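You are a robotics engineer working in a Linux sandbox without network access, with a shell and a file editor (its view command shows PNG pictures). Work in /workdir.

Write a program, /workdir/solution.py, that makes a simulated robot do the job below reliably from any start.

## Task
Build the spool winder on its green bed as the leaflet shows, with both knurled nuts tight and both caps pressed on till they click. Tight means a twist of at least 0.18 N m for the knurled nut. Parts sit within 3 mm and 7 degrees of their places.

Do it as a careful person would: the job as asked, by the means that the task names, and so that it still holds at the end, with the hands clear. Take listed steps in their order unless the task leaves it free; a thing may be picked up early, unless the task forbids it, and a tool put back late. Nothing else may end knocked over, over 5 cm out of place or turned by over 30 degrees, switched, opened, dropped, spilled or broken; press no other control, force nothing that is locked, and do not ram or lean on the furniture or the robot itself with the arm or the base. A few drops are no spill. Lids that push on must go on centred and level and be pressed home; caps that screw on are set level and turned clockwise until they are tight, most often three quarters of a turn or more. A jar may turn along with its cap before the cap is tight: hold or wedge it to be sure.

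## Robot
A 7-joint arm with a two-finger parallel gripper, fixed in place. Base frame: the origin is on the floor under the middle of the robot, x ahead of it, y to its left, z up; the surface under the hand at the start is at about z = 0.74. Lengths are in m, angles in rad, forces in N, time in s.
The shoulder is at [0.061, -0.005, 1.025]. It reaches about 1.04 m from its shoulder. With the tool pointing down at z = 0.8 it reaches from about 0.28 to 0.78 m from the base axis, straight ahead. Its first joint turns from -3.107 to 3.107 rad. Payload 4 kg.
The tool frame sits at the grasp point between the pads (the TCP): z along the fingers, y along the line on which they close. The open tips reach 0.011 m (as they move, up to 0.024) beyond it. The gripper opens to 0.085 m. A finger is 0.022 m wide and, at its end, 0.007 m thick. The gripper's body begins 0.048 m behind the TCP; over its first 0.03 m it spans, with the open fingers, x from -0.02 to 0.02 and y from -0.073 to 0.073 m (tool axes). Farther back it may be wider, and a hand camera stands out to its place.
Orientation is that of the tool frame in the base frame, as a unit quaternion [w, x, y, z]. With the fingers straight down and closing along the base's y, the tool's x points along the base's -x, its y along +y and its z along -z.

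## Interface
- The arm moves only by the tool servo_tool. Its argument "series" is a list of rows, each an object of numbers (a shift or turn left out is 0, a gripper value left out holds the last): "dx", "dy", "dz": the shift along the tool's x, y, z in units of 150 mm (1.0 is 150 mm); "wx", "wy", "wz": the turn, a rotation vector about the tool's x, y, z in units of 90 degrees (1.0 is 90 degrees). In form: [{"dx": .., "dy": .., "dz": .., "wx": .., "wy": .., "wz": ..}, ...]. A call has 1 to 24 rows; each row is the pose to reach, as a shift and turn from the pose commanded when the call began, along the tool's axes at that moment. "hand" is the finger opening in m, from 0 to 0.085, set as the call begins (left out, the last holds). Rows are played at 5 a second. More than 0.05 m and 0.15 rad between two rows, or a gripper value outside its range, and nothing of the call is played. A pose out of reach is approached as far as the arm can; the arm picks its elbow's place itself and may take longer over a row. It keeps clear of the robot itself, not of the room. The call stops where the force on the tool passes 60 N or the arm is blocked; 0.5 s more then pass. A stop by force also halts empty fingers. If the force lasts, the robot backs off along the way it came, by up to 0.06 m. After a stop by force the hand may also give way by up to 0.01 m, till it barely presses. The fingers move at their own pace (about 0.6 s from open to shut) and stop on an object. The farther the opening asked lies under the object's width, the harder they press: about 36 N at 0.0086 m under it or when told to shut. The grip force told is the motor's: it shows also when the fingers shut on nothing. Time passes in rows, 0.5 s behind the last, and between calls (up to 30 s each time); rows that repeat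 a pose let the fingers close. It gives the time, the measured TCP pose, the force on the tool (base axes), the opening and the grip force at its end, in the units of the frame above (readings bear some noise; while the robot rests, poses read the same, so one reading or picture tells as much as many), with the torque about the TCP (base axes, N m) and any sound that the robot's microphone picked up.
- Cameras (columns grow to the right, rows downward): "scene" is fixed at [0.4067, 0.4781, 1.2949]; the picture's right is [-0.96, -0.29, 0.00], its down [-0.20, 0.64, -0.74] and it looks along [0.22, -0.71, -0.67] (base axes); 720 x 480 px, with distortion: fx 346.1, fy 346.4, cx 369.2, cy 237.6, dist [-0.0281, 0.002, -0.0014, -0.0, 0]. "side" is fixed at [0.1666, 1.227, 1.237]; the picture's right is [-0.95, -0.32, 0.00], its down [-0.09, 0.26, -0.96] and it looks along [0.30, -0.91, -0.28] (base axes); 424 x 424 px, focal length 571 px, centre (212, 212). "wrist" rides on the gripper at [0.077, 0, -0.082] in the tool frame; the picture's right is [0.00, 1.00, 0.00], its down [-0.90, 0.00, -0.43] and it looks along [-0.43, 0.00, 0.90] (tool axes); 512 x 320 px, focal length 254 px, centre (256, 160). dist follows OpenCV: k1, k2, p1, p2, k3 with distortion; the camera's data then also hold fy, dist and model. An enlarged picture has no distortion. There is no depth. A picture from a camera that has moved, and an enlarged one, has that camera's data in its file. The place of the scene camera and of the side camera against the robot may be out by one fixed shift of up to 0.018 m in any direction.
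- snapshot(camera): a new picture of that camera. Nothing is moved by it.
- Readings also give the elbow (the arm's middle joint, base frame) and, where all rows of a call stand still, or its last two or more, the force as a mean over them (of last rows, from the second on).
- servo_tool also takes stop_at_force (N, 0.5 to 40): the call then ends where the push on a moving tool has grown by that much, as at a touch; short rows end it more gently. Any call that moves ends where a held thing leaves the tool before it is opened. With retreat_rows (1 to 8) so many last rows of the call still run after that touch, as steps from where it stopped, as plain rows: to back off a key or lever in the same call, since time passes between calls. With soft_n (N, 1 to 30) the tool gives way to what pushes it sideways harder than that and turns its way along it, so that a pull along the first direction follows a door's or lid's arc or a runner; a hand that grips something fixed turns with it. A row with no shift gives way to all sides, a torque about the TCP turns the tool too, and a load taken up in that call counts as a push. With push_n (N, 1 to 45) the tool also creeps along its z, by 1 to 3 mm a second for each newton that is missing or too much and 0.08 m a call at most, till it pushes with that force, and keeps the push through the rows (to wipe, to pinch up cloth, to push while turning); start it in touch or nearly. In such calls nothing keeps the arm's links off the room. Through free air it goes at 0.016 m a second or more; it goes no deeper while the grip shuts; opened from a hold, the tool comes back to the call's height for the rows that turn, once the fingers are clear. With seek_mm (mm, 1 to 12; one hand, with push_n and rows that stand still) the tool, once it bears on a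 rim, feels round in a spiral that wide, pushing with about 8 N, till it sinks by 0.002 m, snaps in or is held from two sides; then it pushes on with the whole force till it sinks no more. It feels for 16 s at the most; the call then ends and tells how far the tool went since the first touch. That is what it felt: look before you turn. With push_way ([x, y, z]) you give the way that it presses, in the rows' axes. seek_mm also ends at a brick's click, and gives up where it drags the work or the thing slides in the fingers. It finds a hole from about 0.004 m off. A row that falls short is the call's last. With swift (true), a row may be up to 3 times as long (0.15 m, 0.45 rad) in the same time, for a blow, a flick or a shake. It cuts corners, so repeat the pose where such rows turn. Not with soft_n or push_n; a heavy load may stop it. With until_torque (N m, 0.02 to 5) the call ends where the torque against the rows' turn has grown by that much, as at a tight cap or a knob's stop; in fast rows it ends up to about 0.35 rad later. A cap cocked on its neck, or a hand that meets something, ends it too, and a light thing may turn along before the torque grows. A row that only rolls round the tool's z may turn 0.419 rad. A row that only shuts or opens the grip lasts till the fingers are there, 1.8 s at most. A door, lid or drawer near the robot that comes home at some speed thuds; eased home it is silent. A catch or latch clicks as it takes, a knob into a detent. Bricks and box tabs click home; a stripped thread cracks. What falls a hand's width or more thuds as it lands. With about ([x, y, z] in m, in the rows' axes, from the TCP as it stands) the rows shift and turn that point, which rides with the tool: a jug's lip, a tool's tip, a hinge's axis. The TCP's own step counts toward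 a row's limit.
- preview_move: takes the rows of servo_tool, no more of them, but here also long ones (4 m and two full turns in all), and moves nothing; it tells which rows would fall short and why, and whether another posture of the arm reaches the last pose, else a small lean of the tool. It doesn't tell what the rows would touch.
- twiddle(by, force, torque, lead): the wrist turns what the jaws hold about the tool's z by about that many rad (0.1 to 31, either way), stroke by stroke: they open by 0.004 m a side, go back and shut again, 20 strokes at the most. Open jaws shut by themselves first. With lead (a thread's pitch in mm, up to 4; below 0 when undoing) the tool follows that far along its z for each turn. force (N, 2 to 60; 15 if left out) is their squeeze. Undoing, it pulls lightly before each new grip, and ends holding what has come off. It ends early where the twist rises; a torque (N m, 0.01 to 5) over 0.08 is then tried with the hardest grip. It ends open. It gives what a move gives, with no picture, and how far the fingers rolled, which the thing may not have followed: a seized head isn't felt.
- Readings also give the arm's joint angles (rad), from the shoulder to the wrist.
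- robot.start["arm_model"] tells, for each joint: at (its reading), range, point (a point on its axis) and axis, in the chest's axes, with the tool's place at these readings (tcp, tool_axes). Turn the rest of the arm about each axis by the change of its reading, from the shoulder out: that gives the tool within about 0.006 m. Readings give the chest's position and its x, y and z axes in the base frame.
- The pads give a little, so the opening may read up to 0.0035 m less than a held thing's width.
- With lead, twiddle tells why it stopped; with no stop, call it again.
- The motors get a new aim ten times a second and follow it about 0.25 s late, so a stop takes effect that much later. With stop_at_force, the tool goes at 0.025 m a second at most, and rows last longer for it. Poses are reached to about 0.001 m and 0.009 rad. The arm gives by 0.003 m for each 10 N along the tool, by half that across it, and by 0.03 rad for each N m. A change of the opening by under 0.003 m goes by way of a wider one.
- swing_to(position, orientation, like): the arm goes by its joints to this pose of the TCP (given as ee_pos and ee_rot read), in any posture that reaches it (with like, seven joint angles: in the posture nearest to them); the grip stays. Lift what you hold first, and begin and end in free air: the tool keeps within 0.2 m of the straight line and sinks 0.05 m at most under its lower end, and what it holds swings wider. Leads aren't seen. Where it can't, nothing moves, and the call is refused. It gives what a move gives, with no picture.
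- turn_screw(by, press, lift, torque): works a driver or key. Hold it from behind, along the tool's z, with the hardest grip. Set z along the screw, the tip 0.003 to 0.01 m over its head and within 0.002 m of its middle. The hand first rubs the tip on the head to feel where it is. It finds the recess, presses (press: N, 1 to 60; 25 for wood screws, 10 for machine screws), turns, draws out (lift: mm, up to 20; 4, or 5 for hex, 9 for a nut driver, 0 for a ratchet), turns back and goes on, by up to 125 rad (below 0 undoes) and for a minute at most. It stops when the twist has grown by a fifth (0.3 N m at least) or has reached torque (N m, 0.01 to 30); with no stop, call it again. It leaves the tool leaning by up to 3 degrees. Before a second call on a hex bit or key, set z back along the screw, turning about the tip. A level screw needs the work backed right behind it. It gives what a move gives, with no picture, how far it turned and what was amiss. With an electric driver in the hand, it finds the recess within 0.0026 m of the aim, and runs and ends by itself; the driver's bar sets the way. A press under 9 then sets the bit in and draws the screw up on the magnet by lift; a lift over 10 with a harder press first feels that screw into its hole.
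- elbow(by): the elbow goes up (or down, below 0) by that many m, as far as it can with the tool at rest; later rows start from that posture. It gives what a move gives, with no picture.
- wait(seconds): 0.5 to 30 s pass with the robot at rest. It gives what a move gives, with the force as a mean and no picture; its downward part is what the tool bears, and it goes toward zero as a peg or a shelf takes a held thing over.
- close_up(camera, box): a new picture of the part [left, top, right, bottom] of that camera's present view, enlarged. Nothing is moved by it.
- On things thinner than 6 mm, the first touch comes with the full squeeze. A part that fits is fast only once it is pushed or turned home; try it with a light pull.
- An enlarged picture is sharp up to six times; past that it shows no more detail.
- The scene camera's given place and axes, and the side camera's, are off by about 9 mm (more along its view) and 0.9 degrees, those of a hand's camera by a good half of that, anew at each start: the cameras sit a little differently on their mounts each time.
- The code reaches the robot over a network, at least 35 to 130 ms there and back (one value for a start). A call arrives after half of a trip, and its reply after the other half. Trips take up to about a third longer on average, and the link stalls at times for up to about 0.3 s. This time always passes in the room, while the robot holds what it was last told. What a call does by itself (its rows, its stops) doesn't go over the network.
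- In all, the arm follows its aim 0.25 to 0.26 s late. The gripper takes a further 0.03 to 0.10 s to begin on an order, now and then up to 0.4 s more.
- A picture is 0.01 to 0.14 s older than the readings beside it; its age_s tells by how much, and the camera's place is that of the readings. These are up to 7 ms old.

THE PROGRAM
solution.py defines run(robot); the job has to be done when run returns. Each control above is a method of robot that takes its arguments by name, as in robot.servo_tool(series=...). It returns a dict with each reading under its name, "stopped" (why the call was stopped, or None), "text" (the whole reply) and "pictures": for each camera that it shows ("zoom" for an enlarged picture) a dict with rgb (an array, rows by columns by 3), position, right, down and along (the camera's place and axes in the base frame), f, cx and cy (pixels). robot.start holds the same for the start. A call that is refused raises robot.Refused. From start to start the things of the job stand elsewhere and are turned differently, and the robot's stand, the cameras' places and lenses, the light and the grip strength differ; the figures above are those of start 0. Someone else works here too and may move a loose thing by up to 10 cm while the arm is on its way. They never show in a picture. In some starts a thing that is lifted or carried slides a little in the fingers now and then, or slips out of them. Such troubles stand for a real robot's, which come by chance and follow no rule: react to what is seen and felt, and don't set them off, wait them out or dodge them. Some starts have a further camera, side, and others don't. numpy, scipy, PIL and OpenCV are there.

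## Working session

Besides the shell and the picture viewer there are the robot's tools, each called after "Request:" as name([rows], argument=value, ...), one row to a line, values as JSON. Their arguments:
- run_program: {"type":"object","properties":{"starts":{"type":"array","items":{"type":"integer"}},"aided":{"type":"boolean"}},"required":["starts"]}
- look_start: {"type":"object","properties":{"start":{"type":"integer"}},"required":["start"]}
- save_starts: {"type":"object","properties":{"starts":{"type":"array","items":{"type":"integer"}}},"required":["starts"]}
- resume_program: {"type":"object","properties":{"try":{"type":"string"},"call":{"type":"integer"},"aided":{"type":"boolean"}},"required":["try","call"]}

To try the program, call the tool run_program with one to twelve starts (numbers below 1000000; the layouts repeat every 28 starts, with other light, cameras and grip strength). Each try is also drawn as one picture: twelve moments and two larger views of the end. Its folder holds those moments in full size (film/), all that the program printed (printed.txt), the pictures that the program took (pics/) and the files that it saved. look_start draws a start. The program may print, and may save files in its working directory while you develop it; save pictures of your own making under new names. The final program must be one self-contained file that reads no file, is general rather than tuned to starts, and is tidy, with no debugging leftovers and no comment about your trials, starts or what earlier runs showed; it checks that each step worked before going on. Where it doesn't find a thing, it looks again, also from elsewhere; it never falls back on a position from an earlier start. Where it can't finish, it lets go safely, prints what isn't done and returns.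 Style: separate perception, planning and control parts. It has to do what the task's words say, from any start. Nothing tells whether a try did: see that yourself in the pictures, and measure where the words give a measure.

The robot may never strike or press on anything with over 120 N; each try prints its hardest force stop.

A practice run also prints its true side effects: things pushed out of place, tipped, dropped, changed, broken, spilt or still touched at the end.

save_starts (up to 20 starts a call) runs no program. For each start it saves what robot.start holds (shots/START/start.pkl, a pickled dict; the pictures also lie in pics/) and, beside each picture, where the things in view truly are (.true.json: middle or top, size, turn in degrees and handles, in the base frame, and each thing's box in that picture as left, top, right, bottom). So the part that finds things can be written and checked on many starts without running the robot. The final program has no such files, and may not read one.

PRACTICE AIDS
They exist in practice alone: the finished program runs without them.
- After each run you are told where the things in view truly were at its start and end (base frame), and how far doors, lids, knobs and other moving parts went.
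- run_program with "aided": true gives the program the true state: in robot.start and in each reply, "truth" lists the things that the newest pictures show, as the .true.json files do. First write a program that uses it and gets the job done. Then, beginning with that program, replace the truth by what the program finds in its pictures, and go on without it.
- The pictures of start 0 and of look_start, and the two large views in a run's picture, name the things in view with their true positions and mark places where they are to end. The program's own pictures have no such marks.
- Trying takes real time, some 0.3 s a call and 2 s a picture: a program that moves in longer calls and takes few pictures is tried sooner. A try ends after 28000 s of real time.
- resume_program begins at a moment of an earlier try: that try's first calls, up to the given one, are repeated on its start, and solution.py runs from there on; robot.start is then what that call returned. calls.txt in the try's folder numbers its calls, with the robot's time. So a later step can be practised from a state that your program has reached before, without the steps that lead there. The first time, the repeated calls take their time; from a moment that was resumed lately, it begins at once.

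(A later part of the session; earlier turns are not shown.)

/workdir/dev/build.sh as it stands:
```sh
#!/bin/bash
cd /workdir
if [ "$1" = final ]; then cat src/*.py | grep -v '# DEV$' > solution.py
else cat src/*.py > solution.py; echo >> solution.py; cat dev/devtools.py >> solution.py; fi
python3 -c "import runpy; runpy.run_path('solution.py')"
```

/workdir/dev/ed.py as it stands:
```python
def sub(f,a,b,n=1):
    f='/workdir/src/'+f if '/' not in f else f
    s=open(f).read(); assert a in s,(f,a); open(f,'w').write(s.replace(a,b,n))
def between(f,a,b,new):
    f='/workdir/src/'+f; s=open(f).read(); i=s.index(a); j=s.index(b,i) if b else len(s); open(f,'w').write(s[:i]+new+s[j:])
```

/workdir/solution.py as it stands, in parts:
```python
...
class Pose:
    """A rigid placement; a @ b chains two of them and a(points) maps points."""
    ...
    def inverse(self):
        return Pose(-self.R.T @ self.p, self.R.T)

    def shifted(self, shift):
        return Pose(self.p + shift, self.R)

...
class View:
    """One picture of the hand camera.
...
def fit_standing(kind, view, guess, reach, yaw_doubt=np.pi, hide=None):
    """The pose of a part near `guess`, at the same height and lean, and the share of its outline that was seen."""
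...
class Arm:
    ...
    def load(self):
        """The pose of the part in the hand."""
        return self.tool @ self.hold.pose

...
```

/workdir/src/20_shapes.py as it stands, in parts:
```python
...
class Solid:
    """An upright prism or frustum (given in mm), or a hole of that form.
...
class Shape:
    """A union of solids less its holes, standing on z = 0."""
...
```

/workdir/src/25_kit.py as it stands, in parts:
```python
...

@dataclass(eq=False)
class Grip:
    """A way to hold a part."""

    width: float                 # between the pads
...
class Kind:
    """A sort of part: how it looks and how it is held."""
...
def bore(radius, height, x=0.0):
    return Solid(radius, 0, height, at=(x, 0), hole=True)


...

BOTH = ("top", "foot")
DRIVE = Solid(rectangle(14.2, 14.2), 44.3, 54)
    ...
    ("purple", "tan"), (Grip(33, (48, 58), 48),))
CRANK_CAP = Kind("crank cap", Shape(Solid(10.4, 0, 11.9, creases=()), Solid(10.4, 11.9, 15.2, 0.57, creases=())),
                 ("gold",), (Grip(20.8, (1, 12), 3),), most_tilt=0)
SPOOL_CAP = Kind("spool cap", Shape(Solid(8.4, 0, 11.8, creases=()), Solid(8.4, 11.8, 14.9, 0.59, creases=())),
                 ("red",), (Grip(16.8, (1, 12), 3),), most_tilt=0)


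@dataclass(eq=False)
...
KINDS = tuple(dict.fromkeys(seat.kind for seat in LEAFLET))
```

```bash
cd /workdir; python3 - <<'E'
import cv2,numpy as np
ims=[cv2.imread('runs/025_start5/v%04d.jpg'%n) for n in (50,53,57,59,62,63)]
ims=[cv2.resize(i,(512,320)) for i in ims]
cv2.imwrite('/tmp/m.jpg',np.vstack([np.hstack(ims[:3]),np.hstack(ims[3:])]))
E
cat dev/study_test.py; cat dev/ed.py; cat dev/exp.sh; cat dev/drop_run.py; cat dev/plan_fallen.py
```

```text
exec(open('/workdir/dev/studies.py').read())
cv2.setNumThreads(1)
for f in sys.argv[1:]:
    d,sc,views=load_study(f); t0=time.time()
    line=d['line'] if 'line' in d else np.tile(d['spot'],(10,1))
    s=Study(d['kind'],views,sc,line); part=s.solve()
    print(f[5:-4],d['kind'].name,d['truth'] and d['truth']['tilt'],'err %.0f %.0f'%error(d,part.pose),'score %.2f'%part.score,'m%.2f v%.2f b%.2f'%s.dbg[:3],[(a,float(b)) for a,b in s.dbg[3]],'%.0fs'%(time.time()-t0),flush=True)
    cv2.imwrite('/tmp/st_'+f[5:-4].replace('/','_')+'.jpg',picture(d,sc,views,part.pose))
def sub(f,a,b,n=1):
    f='/workdir/src/'+f if '/' not in f else f
    s=open(f).read(); assert a in s,(f,a); open(f,'w').write(s.replace(a,b,n))
def between(f,a,b,new):
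    f='/workdir/src/'+f; s=open(f).read(); i=s.index(a); j=s.index(b,i) if b else len(s); open(f,'w').write(s[:i]+new+s[j:])
#!/bin/bash
# append an experimental run() (stdin) to the built solution
cd /workdir; dev/build.sh; cat >> solution.py
def run(robot):
    import traceback
    robot = Counting(robot)
    handler = dev_load(robot)
    if handler is None:
        arm = Arm(robot); scout = Scout(arm); scout.find_bed(); scout.survey(); dev_compare(scout.scene)
        handler = Handler(arm, scout)
    Step.MOST_MOVES=HOOK.get('moves',14); fails=0
    for i,seat in list(enumerate(LEAFLET))[HOOK.get('first',len(handler.scene.built)):HOOK.get('last',15)]:
        if i in HOOK.get('skip',[]): continue
        dev_save(handler); dev('=====', seat.kind.name); t0=time.process_time()
        try:
            Step(handler, seat).carry_out()
        except Exception as e:
            dev('FAILED',seat.kind.name,traceback.format_exc()[-700:] if not isinstance(e,Trouble) else e); fails+=1
            if fails>2 or not isinstance(e,Trouble): break
            try: handler.clear()
            except Trouble: break
        dev('cpu %.0f'%(time.process_time()-t0))
    withdraw(handler); dev_end(handler)
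exec(open('/workdir/dev/plan_all.py').read().split("if __name__")[0])
def rest(kind,axes,xy,z=TABLE):
    return Pose([*xy,z-(kind.shape.hull@axes[2]).min()],axes)
LEANS={LARGE_GEAR:[125],MEDIUM_GEAR:[90,160,180],SPINDLE_GEAR:[101],SPACER:[90],CONE_DISC:[25,90],BRIDGE:[0.1,-20,-41],NUT:[90,180],GUIDE:[90],CRANK:[150,-105],SPOOL:[90],CONE:[96],CRANK_CAP:[90,180],SPOOL_CAP:[90,180]}
rng=np.random.default_rng(int(sys.argv[1]))
ALL=list(start_views())
for kind in [k for i,k in enumerate(KINDS) if i%2==int(sys.argv[1])%2]:
  for lean in LEANS[kind]:
   for rep in range(2):
    n=rng.integers(28); name,v,P=ALL[n]
    st=pickle.load(open(f'/workdir/shots/{n}/start.pkl','rb')); reach=Reach(st); sc=scene_of(P)
    for seat in LEAFLET:
        part=next((p for p in sc.loose if p.kind is seat.kind),None)
        if part: sc.loose.remove(part)
        if seat.kind is kind: break
        sc.built.append(Part(seat.kind,place_of(seat,sc).poses[0]))
    axes=about_z(rng.uniform(0,6.3))@(turn([0,np.radians(lean),0]) if lean>0 else turn([np.radians(lean),0,0]))
    for _ in range(500):
        pose=rest(kind,axes,sc.middle[:2]+rng.uniform(-1,1,2)*[0.16,0.25]); sk=pose(kind.shape.skin)+[0,0,0.001]
        if Space(reach,sc).clearance(np.c_[sk,np.zeros(len(sk))],Pose())>0.004 and Space(reach,sc).clearance(np.c_[sk-pose.p,np.zeros(len(sk))],Pose(pose.p))>0.004: break
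    part=Part(kind,settled(kind,pose)); sc.loose.insert(0,part); place=place_of(seat,sc); out=[]; t0=time.time()
    for it in range(6):
        pl=place if part.upright or kind.topples else None
        gr=plan_grasp(Space(reach,sc,part),part,pl)
        if gr is None: out.append('NOGRASP'); break
        if Space(reach,sc).route(hand_balls(40),Pose(sc.middle+[0,0,0.3],tool_axes(np.pi)),gr.hover) is None: out.append('NOROUTE1')
        sc.loose.remove(part); sp=Space(reach,sc); h=gr.hold; balls=np.r_[hand_balls(round(h.grip.width)),h.balls]
        out.append('g%d t%.0f'%(kind.grips.index(h.grip),h.tilt))
        if plan_release(sp,h,pl)[1] is not None: break
        pk=plan_parking(sp,h)
        if pk is None: out.append('NOPARK'); break
        out.append('park%.0f'%np.degrees(pk.lean))
        if sp.route(balls,gr.tool.shifted(0.022*UP),pk.shifted(0.03*UP)@h.pose.inverse()) is None: out.append('NOROUTE3')
        if pk.lean<1: pk=Pose([*pk.p[:2],TABLE],about_z(pk.yaw))
        part=Part(kind,pk); sc.loose.insert(0,part)
    else: out.append('ENDLESS')
    print(kind.name,lean,n,'%.0fs'%(time.time()-t0),' '.join(out),flush=True)
```

View /tmp/m.jpg

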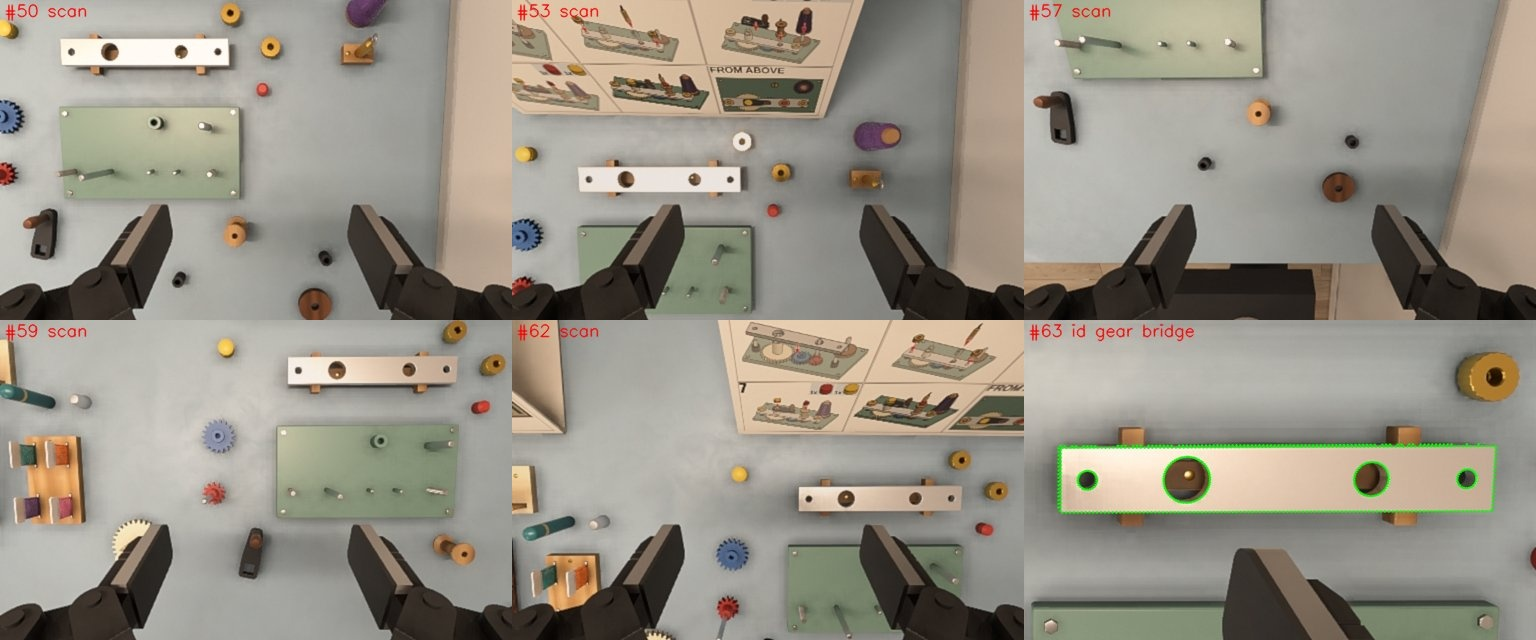

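```bash
cd /workdir; cat runs/02[2-5]*/log.txt | grep -E '  (measure|seated) ' | python3 -c "
import sys,re
rows=[]
for l in sys.stdin:
    m=re.search(r' s(\d\.\d+) p(\d\.\d+)',l)
    if m:
        s,p=map(float,m.groups())
        if p<0.35 and s>0.5 or (s>0.6 and 2*s+p<1.7): print(l.strip()[:170])
" | head -50; cat src/20_shapes.py | sed -n 60,156p
```

```text
[766 #372]   seated knurled nut d [ 0.19  0.06 -0.4 ] 0.0 s0.77 p0.25 err[0 0 0] y0 t0
[3379 #1412]   measure crank cap d [0.43 0.31 0.  ] -0.0 s0.88 p0.12 err[ 0  1 -3] y0 t3
[3922 #1672]   measure spool cap d [-0.04  0.27  0.  ] 0.2 s0.90 p0.16 err[0 0 1] y0 t0
[2913 #1097]   seated knurled nut d [-0.34  0.3  -0.37] 0.0 s0.79 p0.20 err[0 0 0] y0 t0
        underside = eye[2] < self.foot and (self.foot == 0 or "top" in self.creases)
        for z, scale, crease in ((self.foot, 1.0, underside or "foot" in self.creases),
                                 (self.top, self.taper, "top" in self.creases)):
            if crease or not self.hole:
                points = np.c_[self.at + self.rim * scale, np.full(len(self.rim), z)]
                curves.append((points, np.c_[self.along, np.zeros(len(points))], crease))
        height = self.top - self.foot
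        if self.round and not self.hole and height >= 3 * MM:
            flat = eye[:2] - self.at
            at_eye = self.radius * (1 + (self.taper - 1) * (eye[2] - self.foot) / height)
            if abs(at_eye) < np.linalg.norm(flat):
                count = int(height / (1.5 * MM))
                share = ((np.arange(count) + 0.5) / count)[:, None]
                for side in (-1, 1):
                    bearing = np.arctan2(flat[1], flat[0]) + side * np.arccos(at_eye / np.linalg.norm(flat))
                    spoke = self.radius * np.array([np.cos(bearing), np.sin(bearing)])
                    a, b = np.r_[self.at + spoke, self.foot], np.r_[self.at + spoke * self.taper, self.top]
                    curves.append((a + share * (b - a), np.tile(unit(b - a), (count, 1)), True))
        return curves


class Ring(Solid):
    """An upright ring of wire whose axis is x."""

    def __init__(self, height, radius, wire):
        super().__init__(rectangle(2 * wire, 2 * (radius + wire)), height - radius, height + radius + wire)
        angles = np.linspace(-0.9, np.pi + 0.9, 40)
        spokes = np.stack([0 * angles, np.cos(angles), np.sin(angles)], 1)
        self.middle, self.loop, self.wire = height * MM, radius * MM, wire * MM
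        self.core, self.run = UP * self.middle + self.loop * spokes, np.cross([1, 0, 0], spokes)

    def contains(self, points, margin):
        outward = np.hypot(points[..., 1], points[..., 2] - self.middle) - self.loop
        return np.hypot(outward, points[..., 0]) < self.wire - margin

    def curves(self, eye):
        out = self.wire * unit(np.cross(self.run, eye - self.core))
        return [(self.core + side * out, self.run, False) for side in (-1, 1)]


class Shape:
    """A union of solids less its holes, standing on z = 0."""

    RAY_STEPS = MM * np.r_[0.5, 1, 1.5, np.arange(2, 12, 1.0), np.arange(12, 90, 3.0)]

    def __init__(self, *solids):
        self.solids = solids
        self.height = max(s.top for s in solids if not s.hole)
        self.hull = np.concatenate([s.corners for s in solids if not s.hole])
        self.radius = np.linalg.norm(self.hull[:, :2], axis=1).max()
        self.middle = (self.hull.min(0) + self.hull.max(0)) / 2
        self.size = np.ptp(self.hull, axis=0).max()

    def bodies(self, pose):
        """The corners of convex bodies that cover the shape."""
        return [pose(solid.corners) for solid in self.solids if not solid.hole]

    @cached_property
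    def skin(self):
        """Points all round the rims."""
        return np.concatenate([self.hull] + [np.c_[s.at + s.rim[::4], np.full(len(s.rim[::4]), s.foot)]
                                             for s in self.solids if not s.hole and not s.round])

    def contains(self, points, margin=0.12 * MM):
        inside = np.zeros(points.shape[:-1], bool)
        for solid in self.solids:
            if not solid.hole:
                inside |= solid.contains(points, margin)
        for solid in self.solids:
            if solid.hole:
                inside &= ~solid.contains(points, -margin)
        return inside

    def contour(self, eye):
        """Points and tangents of the edges that show from `eye` (in the shape's frame)."""
        curves = [curve for solid in self.solids for curve in solid.curves(eye)]
        points = np.concatenate([c[0] for c in curves])
        tangents = np.concatenate([c[1] for c in curves])
        crease = np.concatenate([np.full(len(c[0]), c[2]) for c in curves])
        rays = unit(eye - points)[:, None]
        covered = self.contains(points[:, None] + rays * self.RAY_STEPS[:, None]).any(1)
        backed = self.contains(points[:, None] - rays * self.RAY_STEPS[:6, None]).any(1)
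        shown = ~covered & (crease | ~backed)
        return points[shown], tangents[shown]


def rectangle(length, width):
    return [(length / 2, -width / 2), (length / 2, width / 2), (-length / 2, width / 2), (-length / 2, -width / 2)]


def cogs(count, root, tip, root_share, tip_share):
    """The outline of a gear with a tooth on the x axis; shares are parts of the pitch."""
    corners = ((root, -root_share), (tip, -tip_share), (tip, tip_share), (root, root_share))
    angles = [(radius, 2 * np.pi * (k + share / 2) / count) for k in range(count) for radius, share in corners]
    return [(radius * np.cos(angle), radius * np.sin(angle)) for radius, angle in angles]
```

```bash
cd /workdir; cat runs/02[0-5]*/log.txt | grep -E '  (measure|seated) ' | python3 -c "
import sys,re,collections
neg=[];pos=collections.defaultdict(list)
for l in sys.stdin:
    m=re.search(r'(measure|seated) (\w+ ?\w*) d .* s(\d\.\d+) p(\d\.\d+) err\[(.*?)\] y(\S+) t(\d+)',l)
    if m:
        s,p=float(m[3]),float(m[4]); e=[abs(int(x)) for x in m[5].split()]
        if max(e)>4: neg.append((s,p,m[1],m[2],e,m[7]))
        else: pos[m[1],m[2]].append((s,p))
for r in sorted(neg,reverse=True)[:28]: print(r)
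for k,v in sorted(pos.items()): print(k,len(v),'min s',min(v),'min p',min(v,key=lambda a:a[1]))
"
```

```text
(1.0, 0.76, 'measure', 'medium gear', [1, 1, 6], '15')
(0.99, 0.75, 'measure', 'medium gear', [1, 1, 6], '15')
(0.94, 0.78, 'measure', 'medium gear', [1, 1, 6], '15')
(0.93, 0.89, 'measure', 'crank handle', [1, 3, 30], '6')
(0.9, 0.88, 'measure', 'crank handle', [1, 3, 30], '6')
(0.9, 0.87, 'measure', 'crank handle', [2, 3, 30], '6')
(0.65, 0.86, 'measure', 'medium gear', [6, 0, 0], '90')
(0.64, 0.91, 'measure', 'medium gear', [6, 1, 0], '90')
(0.6, 0.71, 'measure', 'spindle gear', [4, 8, 0], '102')
(0.6, 0.68, 'measure', 'gear bridge', [56, 5, 161], '0')
(0.59, 0.84, 'measure', 'medium gear', [6, 1, 1], '90')
(0.58, 0.75, 'measure', 'gear bridge', [80, 48, 48], '0')
(0.55, 0.74, 'measure', 'gear bridge', [84, 47, 48], '0')
(0.53, 0.83, 'measure', 'bare spool', [2, 5, 1], '90')
(0.49, 0.67, 'measure', 'gear bridge', [60, 1, 161], '0')
(0.45, 0.6, 'measure', 'gear bridge', [80, 5, 118], '0')
(0.44, 0.76, 'measure', 'medium gear', [3, 1, 6], '0')
(0.37, 0.74, 'measure', 'medium gear', [5, 1, 4], '0')
(0.37, 0.67, 'measure', 'gear bridge', [68, 12, 164], '0')
(0.35, 0.79, 'measure', 'medium gear', [2, 1, 6], '0')
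(0.33, 0.35, 'measure', 'medium gear', [1, 5, 6], '0')
(0.28, 0.82, 'measure', 'medium gear', [2, 0, 6], '0')
(0.26, 0.42, 'measure', 'gear bridge', [63, 11, 161], '0')
(0.25, 0.27, 'measure', 'gear bridge', [55, 22, 162], '0')
(0.24, 0.28, 'measure', 'gear bridge', [56, 18, 160], '0')
(0.17, 0.24, 'measure', 'large gear', [43, 12, 0], '0')
(0.06, 0.0, 'measure', 'silk cone', [54, 77, 1], '0')
('measure', 'bare spool') 38 min s (0.57, 0.92) min p (0.68, 0.85)
('measure', 'cone disc') 54 min s (0.64, 0.95) min p (0.87, 0.45)
('measure', 'crank cap') 50 min s (0.72, 0.92) min p (0.88, 0.12)
('measure', 'crank handle') 57 min s (0.74, 0.98) min p (0.95, 0.83)
('measure', 'gear bridge') 45 min s (0.92, 0.81) min p (0.97, 0.4)
('measure', 'knurled nut') 132 min s (0.67, 0.43) min p (0.68, 0.4)
('measure', 'large gear') 58 min s (0.86, 0.87) min p (0.95, 0.56)
('measure', 'medium gear') 102 min s (0.29, 0.88) min p (0.42, 0.34)
('measure', 'silk cone') 25 min s (0.67, 0.68) min p (0.67, 0.68)
('measure', 'spacer') 84 min s (0.41, 0.99) min p (0.57, 0.61)
('measure', 'spindle gear') 68 min s (0.58, 0.82) min p (0.65, 0.42)
('measure', 'spool cap') 34 min s (0.87, 0.96) min p (0.9, 0.16)
('measure', 'thread guide') 33 min s (0.64, 0.82) min p (0.83, 0.4)
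('seated', 'bare spool') 7 min s (0.85, 0.93) min p (0.86, 0.93)
('seated', 'cone disc') 11 min s (0.83, 0.82) min p (0.9, 0.82)
('seated', 'crank cap') 7 min s (0.98, 0.99) min p (0.98, 0.99)
('seated', 'crank handle') 7 min s (0.39, 0.86) min p (0.61, 0.69)
('seated', 'gear bridge') 9 min s (0.86, 0.95) min p (1.0, 0.36)
('seated', 'knurled nut') 20 min s (0.71, 0.85) min p (0.79, 0.2)
('seated', 'large gear') 12 min s (0.93, 0.68) min p (0.93, 0.68)
('seated', 'medium gear') 9 min s (0.88, 0.82) min p (0.93, 0.79)
('seated', 'silk cone') 5 min s (0.8, 0.86) min p (0.8, 0.86)
('seated', 'spacer') 19 min s (0.63, 0.71) min p (0.76, 0.59)
('seated', 'spindle gear') 11 min s (0.77, 0.73) min p (0.86, 0.66)
('seated', 'spool cap') 6 min s (0.97, 0.95) min p (0.97, 0.95)
('seated', 'thread guide') 6 min s (0.77, 0.7) min p (0.91, 0.65)
```

```bash
cd /workdir; for s in 4 6 11; do echo "# $s"; grep -B1 'no room' runs/025_start$s/log.txt | grep STUDY | awk '!seen[$4$5]++' | cut -c1-140; done
```

```text
# 4
[645 #355] STUDY spacer score 0.68 [635. 151. 748.] lean 91 err[-1  0  0] y0 t90
[3785 #1620] STUDY spool cap score 0.69 [576.  98. 760.] lean 0 err[0 0 1] y0 t0
# 6
[1890 #818] STUDY thread guide score 0.75 [617. 107. 758.] lean 89 err[-1  0 -1] y-1 t90
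# 11
[2049 #878] STUDY thread guide score 0.80 [569.  98. 758.] lean 89 err[ 0  0 -1] y-1 t90
```

```bash
cd /workdir; python3 - <<'E'
import cv2,numpy as np
fs=['4/study0355','4/study1620','6/study0818','11/study0878']
ims=[cv2.imread('runs/025_start%s.jpg'%f) for f in fs]
ims=[cv2.resize(i,None,fx=0.8,fy=0.8) for i in ims]
w=max(i.shape[1] for i in ims)
cv2.imwrite('/tmp/m.jpg',np.vstack([np.pad(i,((0,0),(0,w-i.shape[1]),(0,0))) for i in ims]))
E
cat dev/studies.py
```

```text
exec(open('/workdir/solution.py').read())
import sys,glob
def load_study(f):
    d=dev_unpickle(f); bed,loose,built,stands=d['things']
    sc=Scene(bed); sc.loose,sc.built,sc.stands=loose,built,stands
    views=[View(v['pic'],v['mount'],v['tool'],v['opening'],v['tint']) for v in d['views']]
    return d,sc,views
def picture(d,sc,views,pose,votes=None):
    ims=[]
    for i,v in enumerate(views):
        im=np.ascontiguousarray(v.rgb[...,::-1]).copy()
        if votes is not None: im[votes[i]>0]=(im[votes[i]>0]*0.6+np.array([100,0,100])).astype(np.uint8)
        for p in v.outline(d['kind'].shape,v.camera.inverse()@pose,sc.hider())[1]: cv2.circle(im,(int(p[0]*16),int(p[1]*16)),14,(0,255,0),-1,cv2.LINE_AA,4)
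        ims.append(im)
    while len(ims)<3: ims.append(0*im)
    return np.hstack(ims)
def error(d,pose):
    t=d['truth']; k=d['kind']
    if t is None: return 0,0
    lean=np.degrees(pose.lean); dl=abs(lean-t['tilt'])
    if k.reversible: dl=min(dl,abs(180-lean-t['tilt']))
    return np.linalg.norm(Part(k,pose).middle-t['centre'])*1e3,dl
```

View /tmp/m.jpg

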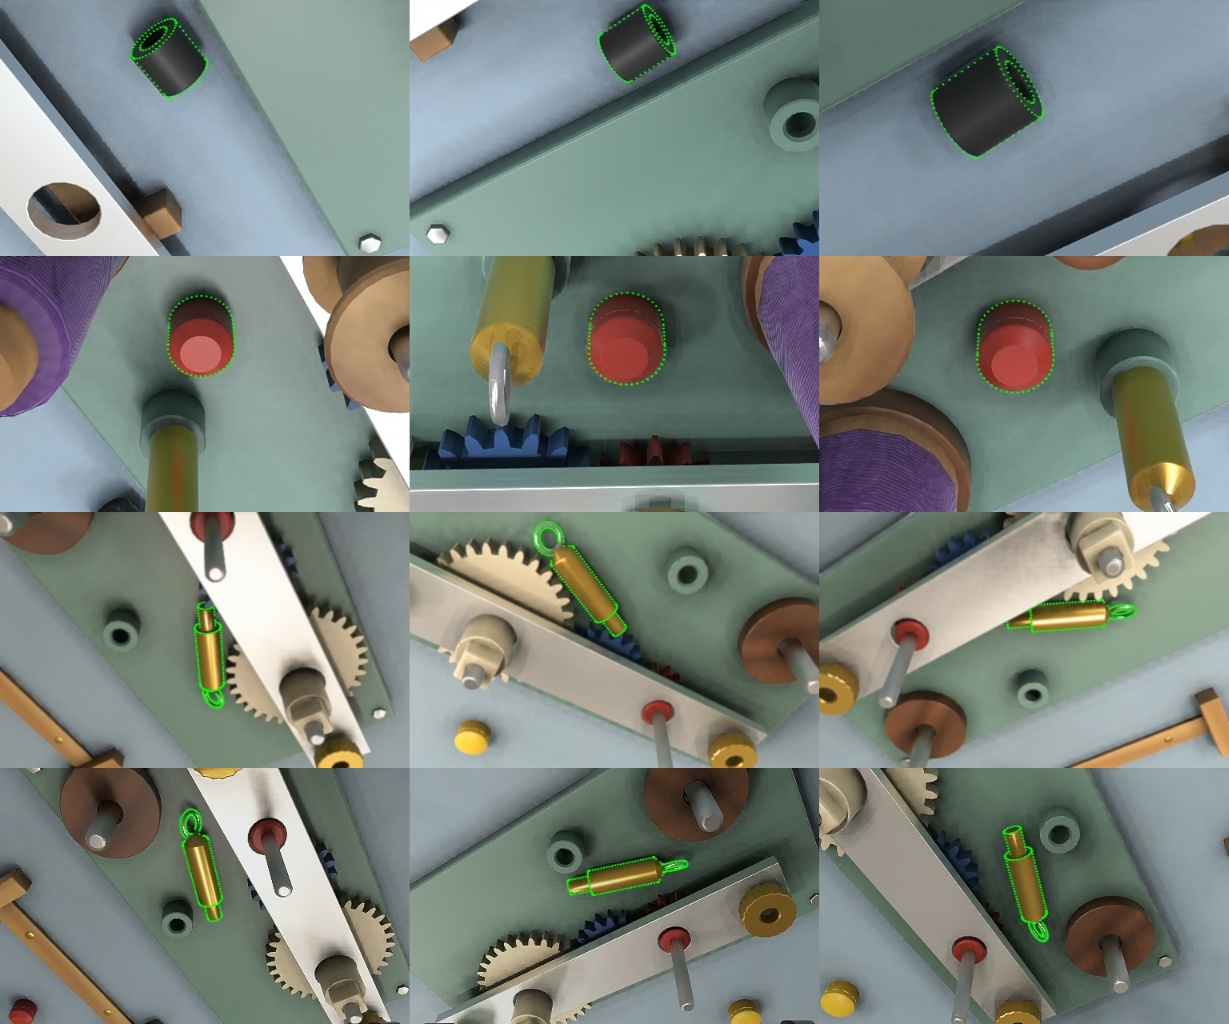

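```bash
cd /workdir; cp -r src src_v3; sed -n 1,58p src/20_shapes.py; for s in 4 5 6 11; do grep STUDY runs/025_start$s/log.txt | grep -E 'cap|guide' | cut -c1-120 | sed "s/^/$s /"; done | awk '{k=$1$5$6$(NF-6)$NF; if(!s[k]++)print}' | head -40
```

```text
# ---------------------------------------------------------------------------
# Perception: shapes
# ---------------------------------------------------------------------------

class Solid:
    """An upright prism or frustum (given in mm), or a hole of that form.

    The outline is a radius or a polygon that is star-shaped about `at`. Rims named in
    `creases` ("top", "foot") show from above as edges even where they are not on the silhouette.
    """

    def __init__(self, outline, foot, top, taper=1.0, at=(0, 0), hole=False, creases=("top",)):
        self.round = np.isscalar(outline)
        self.foot, self.top, self.taper = foot * MM, top * MM, taper
        self.at, self.hole, self.creases = np.array(at) * MM, hole, creases
        if self.round:
            self.radius = outline * MM
            angles = np.linspace(0, 2 * np.pi, int(np.clip(5 * outline, 20, 72)), endpoint=False)
            spokes = np.stack([np.cos(angles), np.sin(angles)], 1)
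            self.rim, self.along = self.radius * spokes, spokes[:, ::-1] * [-1, 1]
        else:
            corners = np.array(outline, float) * MM
            self.outline = cv2.convexHull(corners.astype(np.float32))[:, 0].astype(float)
            self.rim, self.along = self._sample(corners, 2 * MM)
            dense = np.concatenate([corners, self._sample(corners, 0.3 * MM)[0]])
            self.bearings = np.linspace(-np.pi, np.pi, 1441)
            self.radii = np.interp(self.bearings, np.arctan2(dense[:, 1], dense[:, 0]),
                                   np.linalg.norm(dense, axis=1), period=2 * np.pi)
            self.radius = self.radii.max()

    @staticmethod
    def _sample(corners, spacing):
        points, along = [], []
        for a, b in zip(corners, np.roll(corners, -1, 0)):
            count = max(1, int(round(np.linalg.norm(b - a) / spacing)))
            points += [a + (b - a) * (k + 0.5) / count for k in range(count)]
            along += [unit(b - a)] * count
        return np.array(points), np.array(along)

    @cached_property
    def corners(self):
        """Points on both rims that span the solid."""
        rim = self.rim[::max(1, len(self.rim) // 24)] if self.round else self.outline
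        return np.concatenate([np.c_[self.at + rim * scale, np.full(len(rim), z)]
                               for z, scale in ((self.foot, 1.0), (self.top, self.taper))])

    def contains(self, points, margin):
        flat, z = points[..., :2] - self.at, points[..., 2]
        radius = self.radius
        if not self.round:
            bearing = np.arctan2(flat[..., 1], flat[..., 0])
            radius = self.radii[((bearing + np.pi) * (720 / np.pi) + 0.5).astype(int)]
        radius = radius * (1 + (self.taper - 1) * (z - self.foot) / (self.top - self.foot))
        return ((np.hypot(flat[..., 0], flat[..., 1]) < radius - margin)
                & (z >= self.foot + np.minimum(margin, 0)) & (z <= self.top - np.minimum(margin, 0)))

    def curves(self, eye):
        """Points, tangents and crease flags of both rims and of the sides' outline."""
4 [526 #290] STUDY crank cap score 0.92 [365. 133. 748.] lean 0 err[-1  0  1] y0 t0
4 [2835 #1146] STUDY thread guide score 0.44 [644. -24. 772.] lean 0 err[-1  0  0] y3 t0
4 [3334 #1398] STUDY crank cap score 0.71 [529. 185. 813.] lean 178 err[-1  0 -3] y0 t3
4 [3602 #1520] STUDY crank cap score 0.86 [448. 308. 750.] lean 89 err[0 0 0] y0 t90
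4 [3785 #1620] STUDY spool cap score 0.69 [576.  98. 760.] lean 0 err[0 0 1] y0 t0
5 [2973 #1132] STUDY thread guide score 0.37 [ 722. -149.  772.] lean 0 err[0 0 0] y3 t0
6 [1890 #818] STUDY thread guide score 0.75 [617. 107. 758.] lean 89 err[-1  0 -1] y-1 t90
6 [2930 #1262] STUDY crank cap score 0.82 [579. 135. 813.] lean 177 err[-1  0 -3] y0 t3
6 [3021 #1307] STUDY crank cap score 0.75 [495. 238. 751.] lean 86 err[-1  0  1] y0 t87
6 [3105 #1356] STUDY crank cap score 0.80 [496. 242. 748.] lean 0 err[0 0 1] y0 t0
6 [3204 #1416] STUDY spool cap score 0.84 [464.  40. 747.] lean 0 err[ 0 -1  0] y0 t0
11 [2049 #878] STUDY thread guide score 0.80 [569.  98. 758.] lean 89 err[ 0  0 -1] y-1 t90
11 [2605 #1065] STUDY thread guide score 0.73 [577.  96. 759.] lean 90 err[0 1 1] y-0 t90
11 [3992 #1708] STUDY crank cap score 0.89 [472.  72. 751.] lean 92 err[0 0 1] y0 t90
11 [4085 #1754] STUDY crank cap score 0.92 [450. 292. 748.] lean 0 err[0 0 1] y0 t0
11 [4193 #1814] STUDY spool cap score 0.91 [662. 121. 747.] lean 0 err[0 1 0] y0 t0
```

```bash
cd /workdir; rm -f dev/hook.json; python3 - <<'E'
exec(open('dev/ed.py').read())
sub('25_kit.py','''CRANK_CAP = Kind("crank cap", Shape(Solid(10.4, 0, 11.9, creases=()), Solid(10.4, 11.9, 15.2, 0.57, creases=())),
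                 ("gold",), (Grip(20.8, (1, 12), 3),), most_tilt=0)
SPOOL_CAP = Kind("spool cap", Shape(Solid(8.4, 0, 11.8, creases=()), Solid(8.4, 11.8, 14.9, 0.59, creases=())),
                 ("red",), (Grip(16.8, (1, 12), 3),), most_tilt=0)''','''CRANK_CAP = Kind(
    "crank cap", Shape(Solid(10.4, 0, 11.9, creases=()), Solid(10.4, 11.9, 15.2, 0.57, creases=()), bore(4.5, 9)),
    ("gold",), (Grip(20.8, (1, 12), 3),), most_tilt=0)
SPOOL_CAP = Kind(
    "spool cap", Shape(Solid(8.4, 0, 11.8, creases=()), Solid(8.4, 11.8, 14.9, 0.59, creases=()), bore(4.2, 9)),
    ("red",), (Grip(16.8, (1, 12), 3),), most_tilt=0)''')
E
dev/build.sh; python3 dev/study_test.py runs/025_start4/study1398.pkl runs/025_start6/study1262.pkl runs/025_start6/study1307.pkl & python3 dev/study_test.py runs/025_start4/study1520.pkl runs/025_start11/study1708.pkl runs/025_start4/study1620.pkl; wait
python3 - <<'E'
import cv2,numpy as np
fs=['4/study1398','4/study1520','6/study1307','11/study1708']
ims=[cv2.imread('/tmp/st_025_start%s.jpg'%f.replace('/','_')) for f in fs]
ims=[cv2.resize(i,None,fx=0.7,fy=0.7) for i in ims]
cv2.imwrite('/tmp/m.jpg',np.vstack(ims))
E
```

```text
025_start4/study1520 crank cap 90 err 1 0 score 0.83 m0.83 v0.82 b0.00 [(90, 0.89), (93, 0.7), (71, 0.6)] 7s
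025_start4/study1398 crank cap 3 err 3 175 score 0.62 m0.62 v0.97 b0.00 [(178, 0.97), (4, 0.79), (53, 0.69)] 9s
025_start11/study1708 crank cap 90 err 1 2 score 0.88 m0.88 v0.85 b0.00 [(92, 0.94), (94, 0.7), (72, 0.68)] 6s
025_start6/study1262 crank cap 3 err 3 174 score 0.69 m0.69 v0.79 b0.00 [(177, 0.97), (4, 0.8), (16, 0.45)] 8s
025_start4/study1620 spool cap 0 err 1 0 score 0.69 m0.69 v0.62 b0.00 [(2, 0.67), (29, 0.54), (18, 0.44)] 8s
025_start6/study1307 crank cap 87 err 1 1 score 0.73 m0.73 v0.83 b0.00 [(86, 0.8), (93, 0.68), (87, 0.44)] 6s
```

View /tmp/m.jpg

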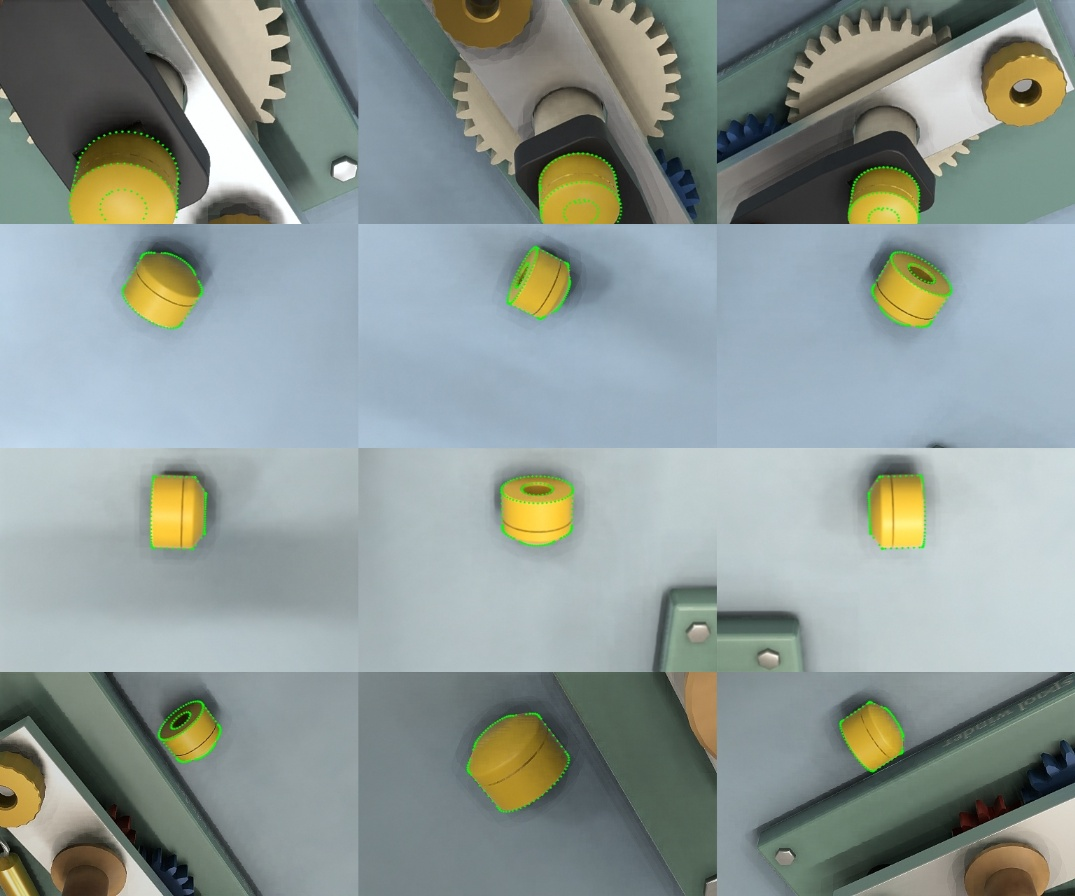

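```bash
cd /workdir; python3 - <<'E'
exec(open('dev/ed.py').read())
between('25_kit.py','CRANK_CAP = Kind(','\n\n@dataclass(eq=False)\nclass Seat','''CRANK_CAP = Kind("crank cap", cap(10.4, 15.2, 4.5), ("gold",), (Grip(20.8, (1, 12), 3),), most_tilt=0)
SPOOL_CAP = Kind("spool cap", cap(8.4, 14.9, 4.2), ("red",), (Grip(16.8, (1, 12), 3),), most_tilt=0)
''')
sub('25_kit.py','''BOTH = ("top", "foot")''','''def cap(radius, height, bore_radius):
    return Shape(Solid(radius, 0, 9), Solid(radius, 9, 11.9, creases=()), Solid(radius, 11.9, height, 0.58, creases=()),
                 bore(bore_radius, 9))


BOTH = ("top", "foot")''')
E
dev/build.sh; python3 dev/study_test.py runs/025_start4/study{1398,0290,1620}.pkl runs/025_start6/study{1262,1307,1356}.pkl & python3 dev/study_test.py runs/025_start4/study1520.pkl runs/025_start11/study{1708,1754,1814}.pkl runs/025_start6/study1416.pkl; wait
python3 - <<'E'
import cv2,numpy as np
fs=['6/study1262','6/study1307','11/study1814']
ims=[cv2.imread('/tmp/st_025_start%s.jpg'%f.replace('/','_')) for f in fs]
ims=[cv2.resize(i,None,fx=0.7,fy=0.7) for i in ims]
cv2.imwrite('/tmp/m.jpg',np.vstack(ims))
E
```

```text
025_start4/study1520 crank cap 90 err 1 0 score 0.83 m0.83 v0.81 b0.00 [(90, 0.91), (93, 0.64), (72, 0.56)] 11s
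025_start4/study1398 crank cap 3 err 4 175 score 0.58 m0.58 v0.97 b0.00 [(178, 0.85), (3, 0.74), (61, 0.6)] 17s
025_start11/study1708 crank cap 90 err 0 0 score 0.83 m0.83 v0.84 b0.00 [(90, 0.9), (95, 0.63), (68, 0.59)] 11s
025_start4/study0290 crank cap 0 err 1 0 score 0.86 m0.86 v0.87 b0.00 [(1, 0.94), (180, 0.76), (26, 0.55)] 7s
025_start11/study1754 crank cap 0 err 1 0 score 0.86 m0.86 v0.86 b0.00 [(1, 0.93), (180, 0.76), (31, 0.55)] 7s
025_start4/study1620 spool cap 0 err 1 0 score 0.65 m0.65 v0.62 b0.00 [(1, 0.64), (17, 0.47), (18, 0.47)] 9s
025_start11/study1814 spool cap 0 err 1 0 score 0.82 m0.82 v0.88 b0.00 [(0, 0.9), (180, 0.72), (29, 0.59)] 10s
025_start6/study1262 crank cap 3 err 3 174 score 0.63 m0.63 v0.79 b0.00 [(177, 0.84), (4, 0.74), (26, 0.43)] 12s
025_start6/study1416 spool cap 0 err 1 0 score 0.75 m0.75 v0.88 b0.00 [(1, 0.84), (180, 0.68), (22, 0.55)] 8s
025_start6/study1307 crank cap 87 err 1 1 score 0.74 m0.74 v0.83 b0.00 [(86, 0.83), (94, 0.62), (4, 0.41)] 7s
025_start6/study1356 crank cap 0 err 1 0 score 0.73 m0.73 v0.86 b0.00 [(1, 0.82), (180, 0.66), (20, 0.53)] 7s
```

View /tmp/m.jpg

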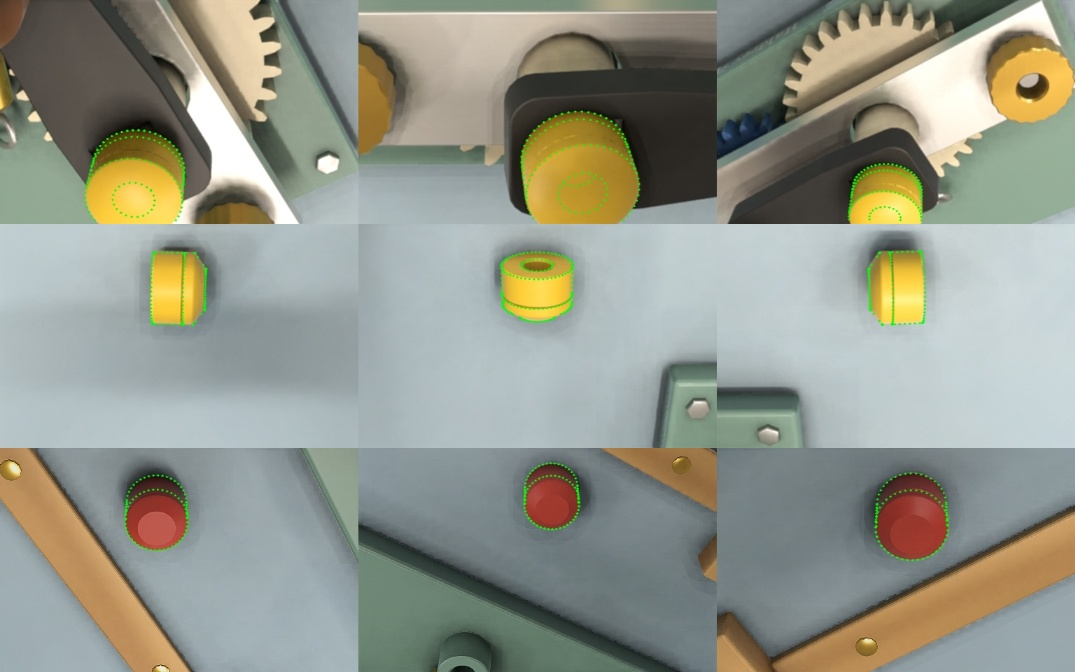

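```bash
cd /workdir; python3 - <<'E'
exec(open('dev/ed.py').read())
between('25_kit.py','def cap(','BOTH = (','''def cap(radius, height, bore_radius):
    return Shape(Solid(radius, 0, 9), Solid(radius, 9, 11.9), Solid(radius, 11.9, height, 0.58), bore(bore_radius, 9))


''')
E
dev/build.sh; python3 dev/study_test.py runs/025_start4/study{1398,0290,1620}.pkl runs/025_start6/study{1262,1307,1356}.pkl & python3 dev/study_test.py runs/025_start4/study1520.pkl runs/025_start11/study{1708,1754,1814}.pkl runs/025_start6/study1416.pkl; wait
cat > dev/cap_test.py <<'E'
exec(open('/workdir/solution.py').read())
import glob
out={}
for f in sorted(glob.glob('runs/02[45]*/v*.pkl')):
    d=pickle.load(open(f,'rb'))
    k=d.get('kind') or d['tag'][3:]
    if 'cap' not in k or d['pose'] is None or d['tag']=='held': continue
    kind=next(x for x in KINDS if x.name==k)
    pics=glob.glob(f.split('/v')[0]+'/pics/%03d_zoom.png'%d['n'])
    if not pics: continue
    j=json.load(open(pics[0][:-4]+'.json')); j['rgb']=cv2.imread(pics[0])[...,::-1].copy()
    v=View(j,Pose(*d['given']).inverse()@Pose(*d['cam']),Pose(*d['tool']),d['opening'],d['tint'])
    p0=Pose(*d['pose']); p,s=fit_standing(kind,v,p0.shifted([0.001,-0.001,0]),0.004)
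    out.setdefault((d['tag'][:2],k),[]).append((round(s,2),round(np.linalg.norm(p.p-p0.p)*1e3,1)))
for k,v in out.items(): print(k,len(v),sorted(v)[:6],max(x[1] for x in v))
E
ls runs/025_start4/pics | head -5; python3 dev/cap_test.py
```

```text
025_start4/study1520 crank cap 90 err 1 0 score 0.80 m0.80 v0.82 b0.00 [(90, 0.87), (93, 0.64), (91, 0.48)] 14s
025_start4/study1398 crank cap 3 err 4 175 score 0.54 m0.54 v0.97 b0.00 [(178, 0.74), (2, 0.69), (62, 0.52)] 20s
025_start11/study1708 crank cap 90 err 0 0 score 0.73 m0.73 v0.84 b0.00 [(90, 0.83), (92, 0.65), (98, 0.48)] 14s
025_start4/study0290 crank cap 0 err 1 0 score 0.67 m0.67 v0.88 b0.00 [(0, 0.78), (180, 0.61), (20, 0.47)] 11s
025_start11/study1754 crank cap 0 err 1 0 score 0.67 m0.67 v0.87 b0.00 [(0, 0.78), (180, 0.61), (24, 0.46)] 9s
025_start4/study1620 spool cap 0 err 1 0 score 0.64 m0.64 v0.63 b0.00 [(1, 0.66), (179, 0.38), (116, 0.34)] 15s
025_start11/study1814 spool cap 0 err 1 0 score 0.76 m0.76 v0.88 b0.00 [(0, 0.86), (180, 0.58), (86, 0.43)] 13s
025_start6/study1262 crank cap 3 err 3 174 score 0.59 m0.59 v0.79 b0.00 [(177, 0.69), (3, 0.65), (161, 0.4)] 11s
025_start6/study1416 spool cap 0 err 1 0 score 0.71 m0.71 v0.88 b0.00 [(0, 0.82), (180, 0.55), (86, 0.44)] 9s
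025_start6/study1307 crank cap 87 err 1 1 score 0.72 m0.72 v0.83 b0.00 [(86, 0.83), (101, 0.51), (106, 0.41)] 7s
025_start6/study1356 crank cap 0 err 1 0 score 0.58 m0.58 v0.86 b0.00 [(0, 0.69), (179, 0.55), (24, 0.37)] 7s
000_scene.json
000_scene.png
000_side.json
000_side.png
000_wrist.json
('id', 'spool cap') 7 [(0.0, np.float64(1.4)), (0.0, np.float64(1.4)), (0.0, np.float64(1.4)), (0.0, np.float64(1.4)), (0.0, np.float64(1.4)), (0.0, np.float64(1.4))] 1.4
('id', 'crank cap') 4 [(0.0, np.float64(1.4)), (0.0, np.float64(1.4)), (0.0, np.float64(1.4)), (0.89, np.float64(0.3))] 1.4
('me', 'spool cap') 4 [(0.0, np.float64(1.4)), (0.0, np.float64(1.4)), (0.0, np.float64(1.4)), (0.0, np.float64(1.4))] 1.4
('me', 'crank cap') 9 [(0.0, np.float64(1.4)), (0.0, np.float64(1.4)), (0.0, np.float64(1.4)), (0.0, np.float64(1.4)), (0.0, np.float64(1.4)), (0.0, np.float64(1.4))] 1.4
('se', 'crank cap') 2 [(0.0, np.float64(1.4)), (0.0, np.float64(1.4))] 1.4
```

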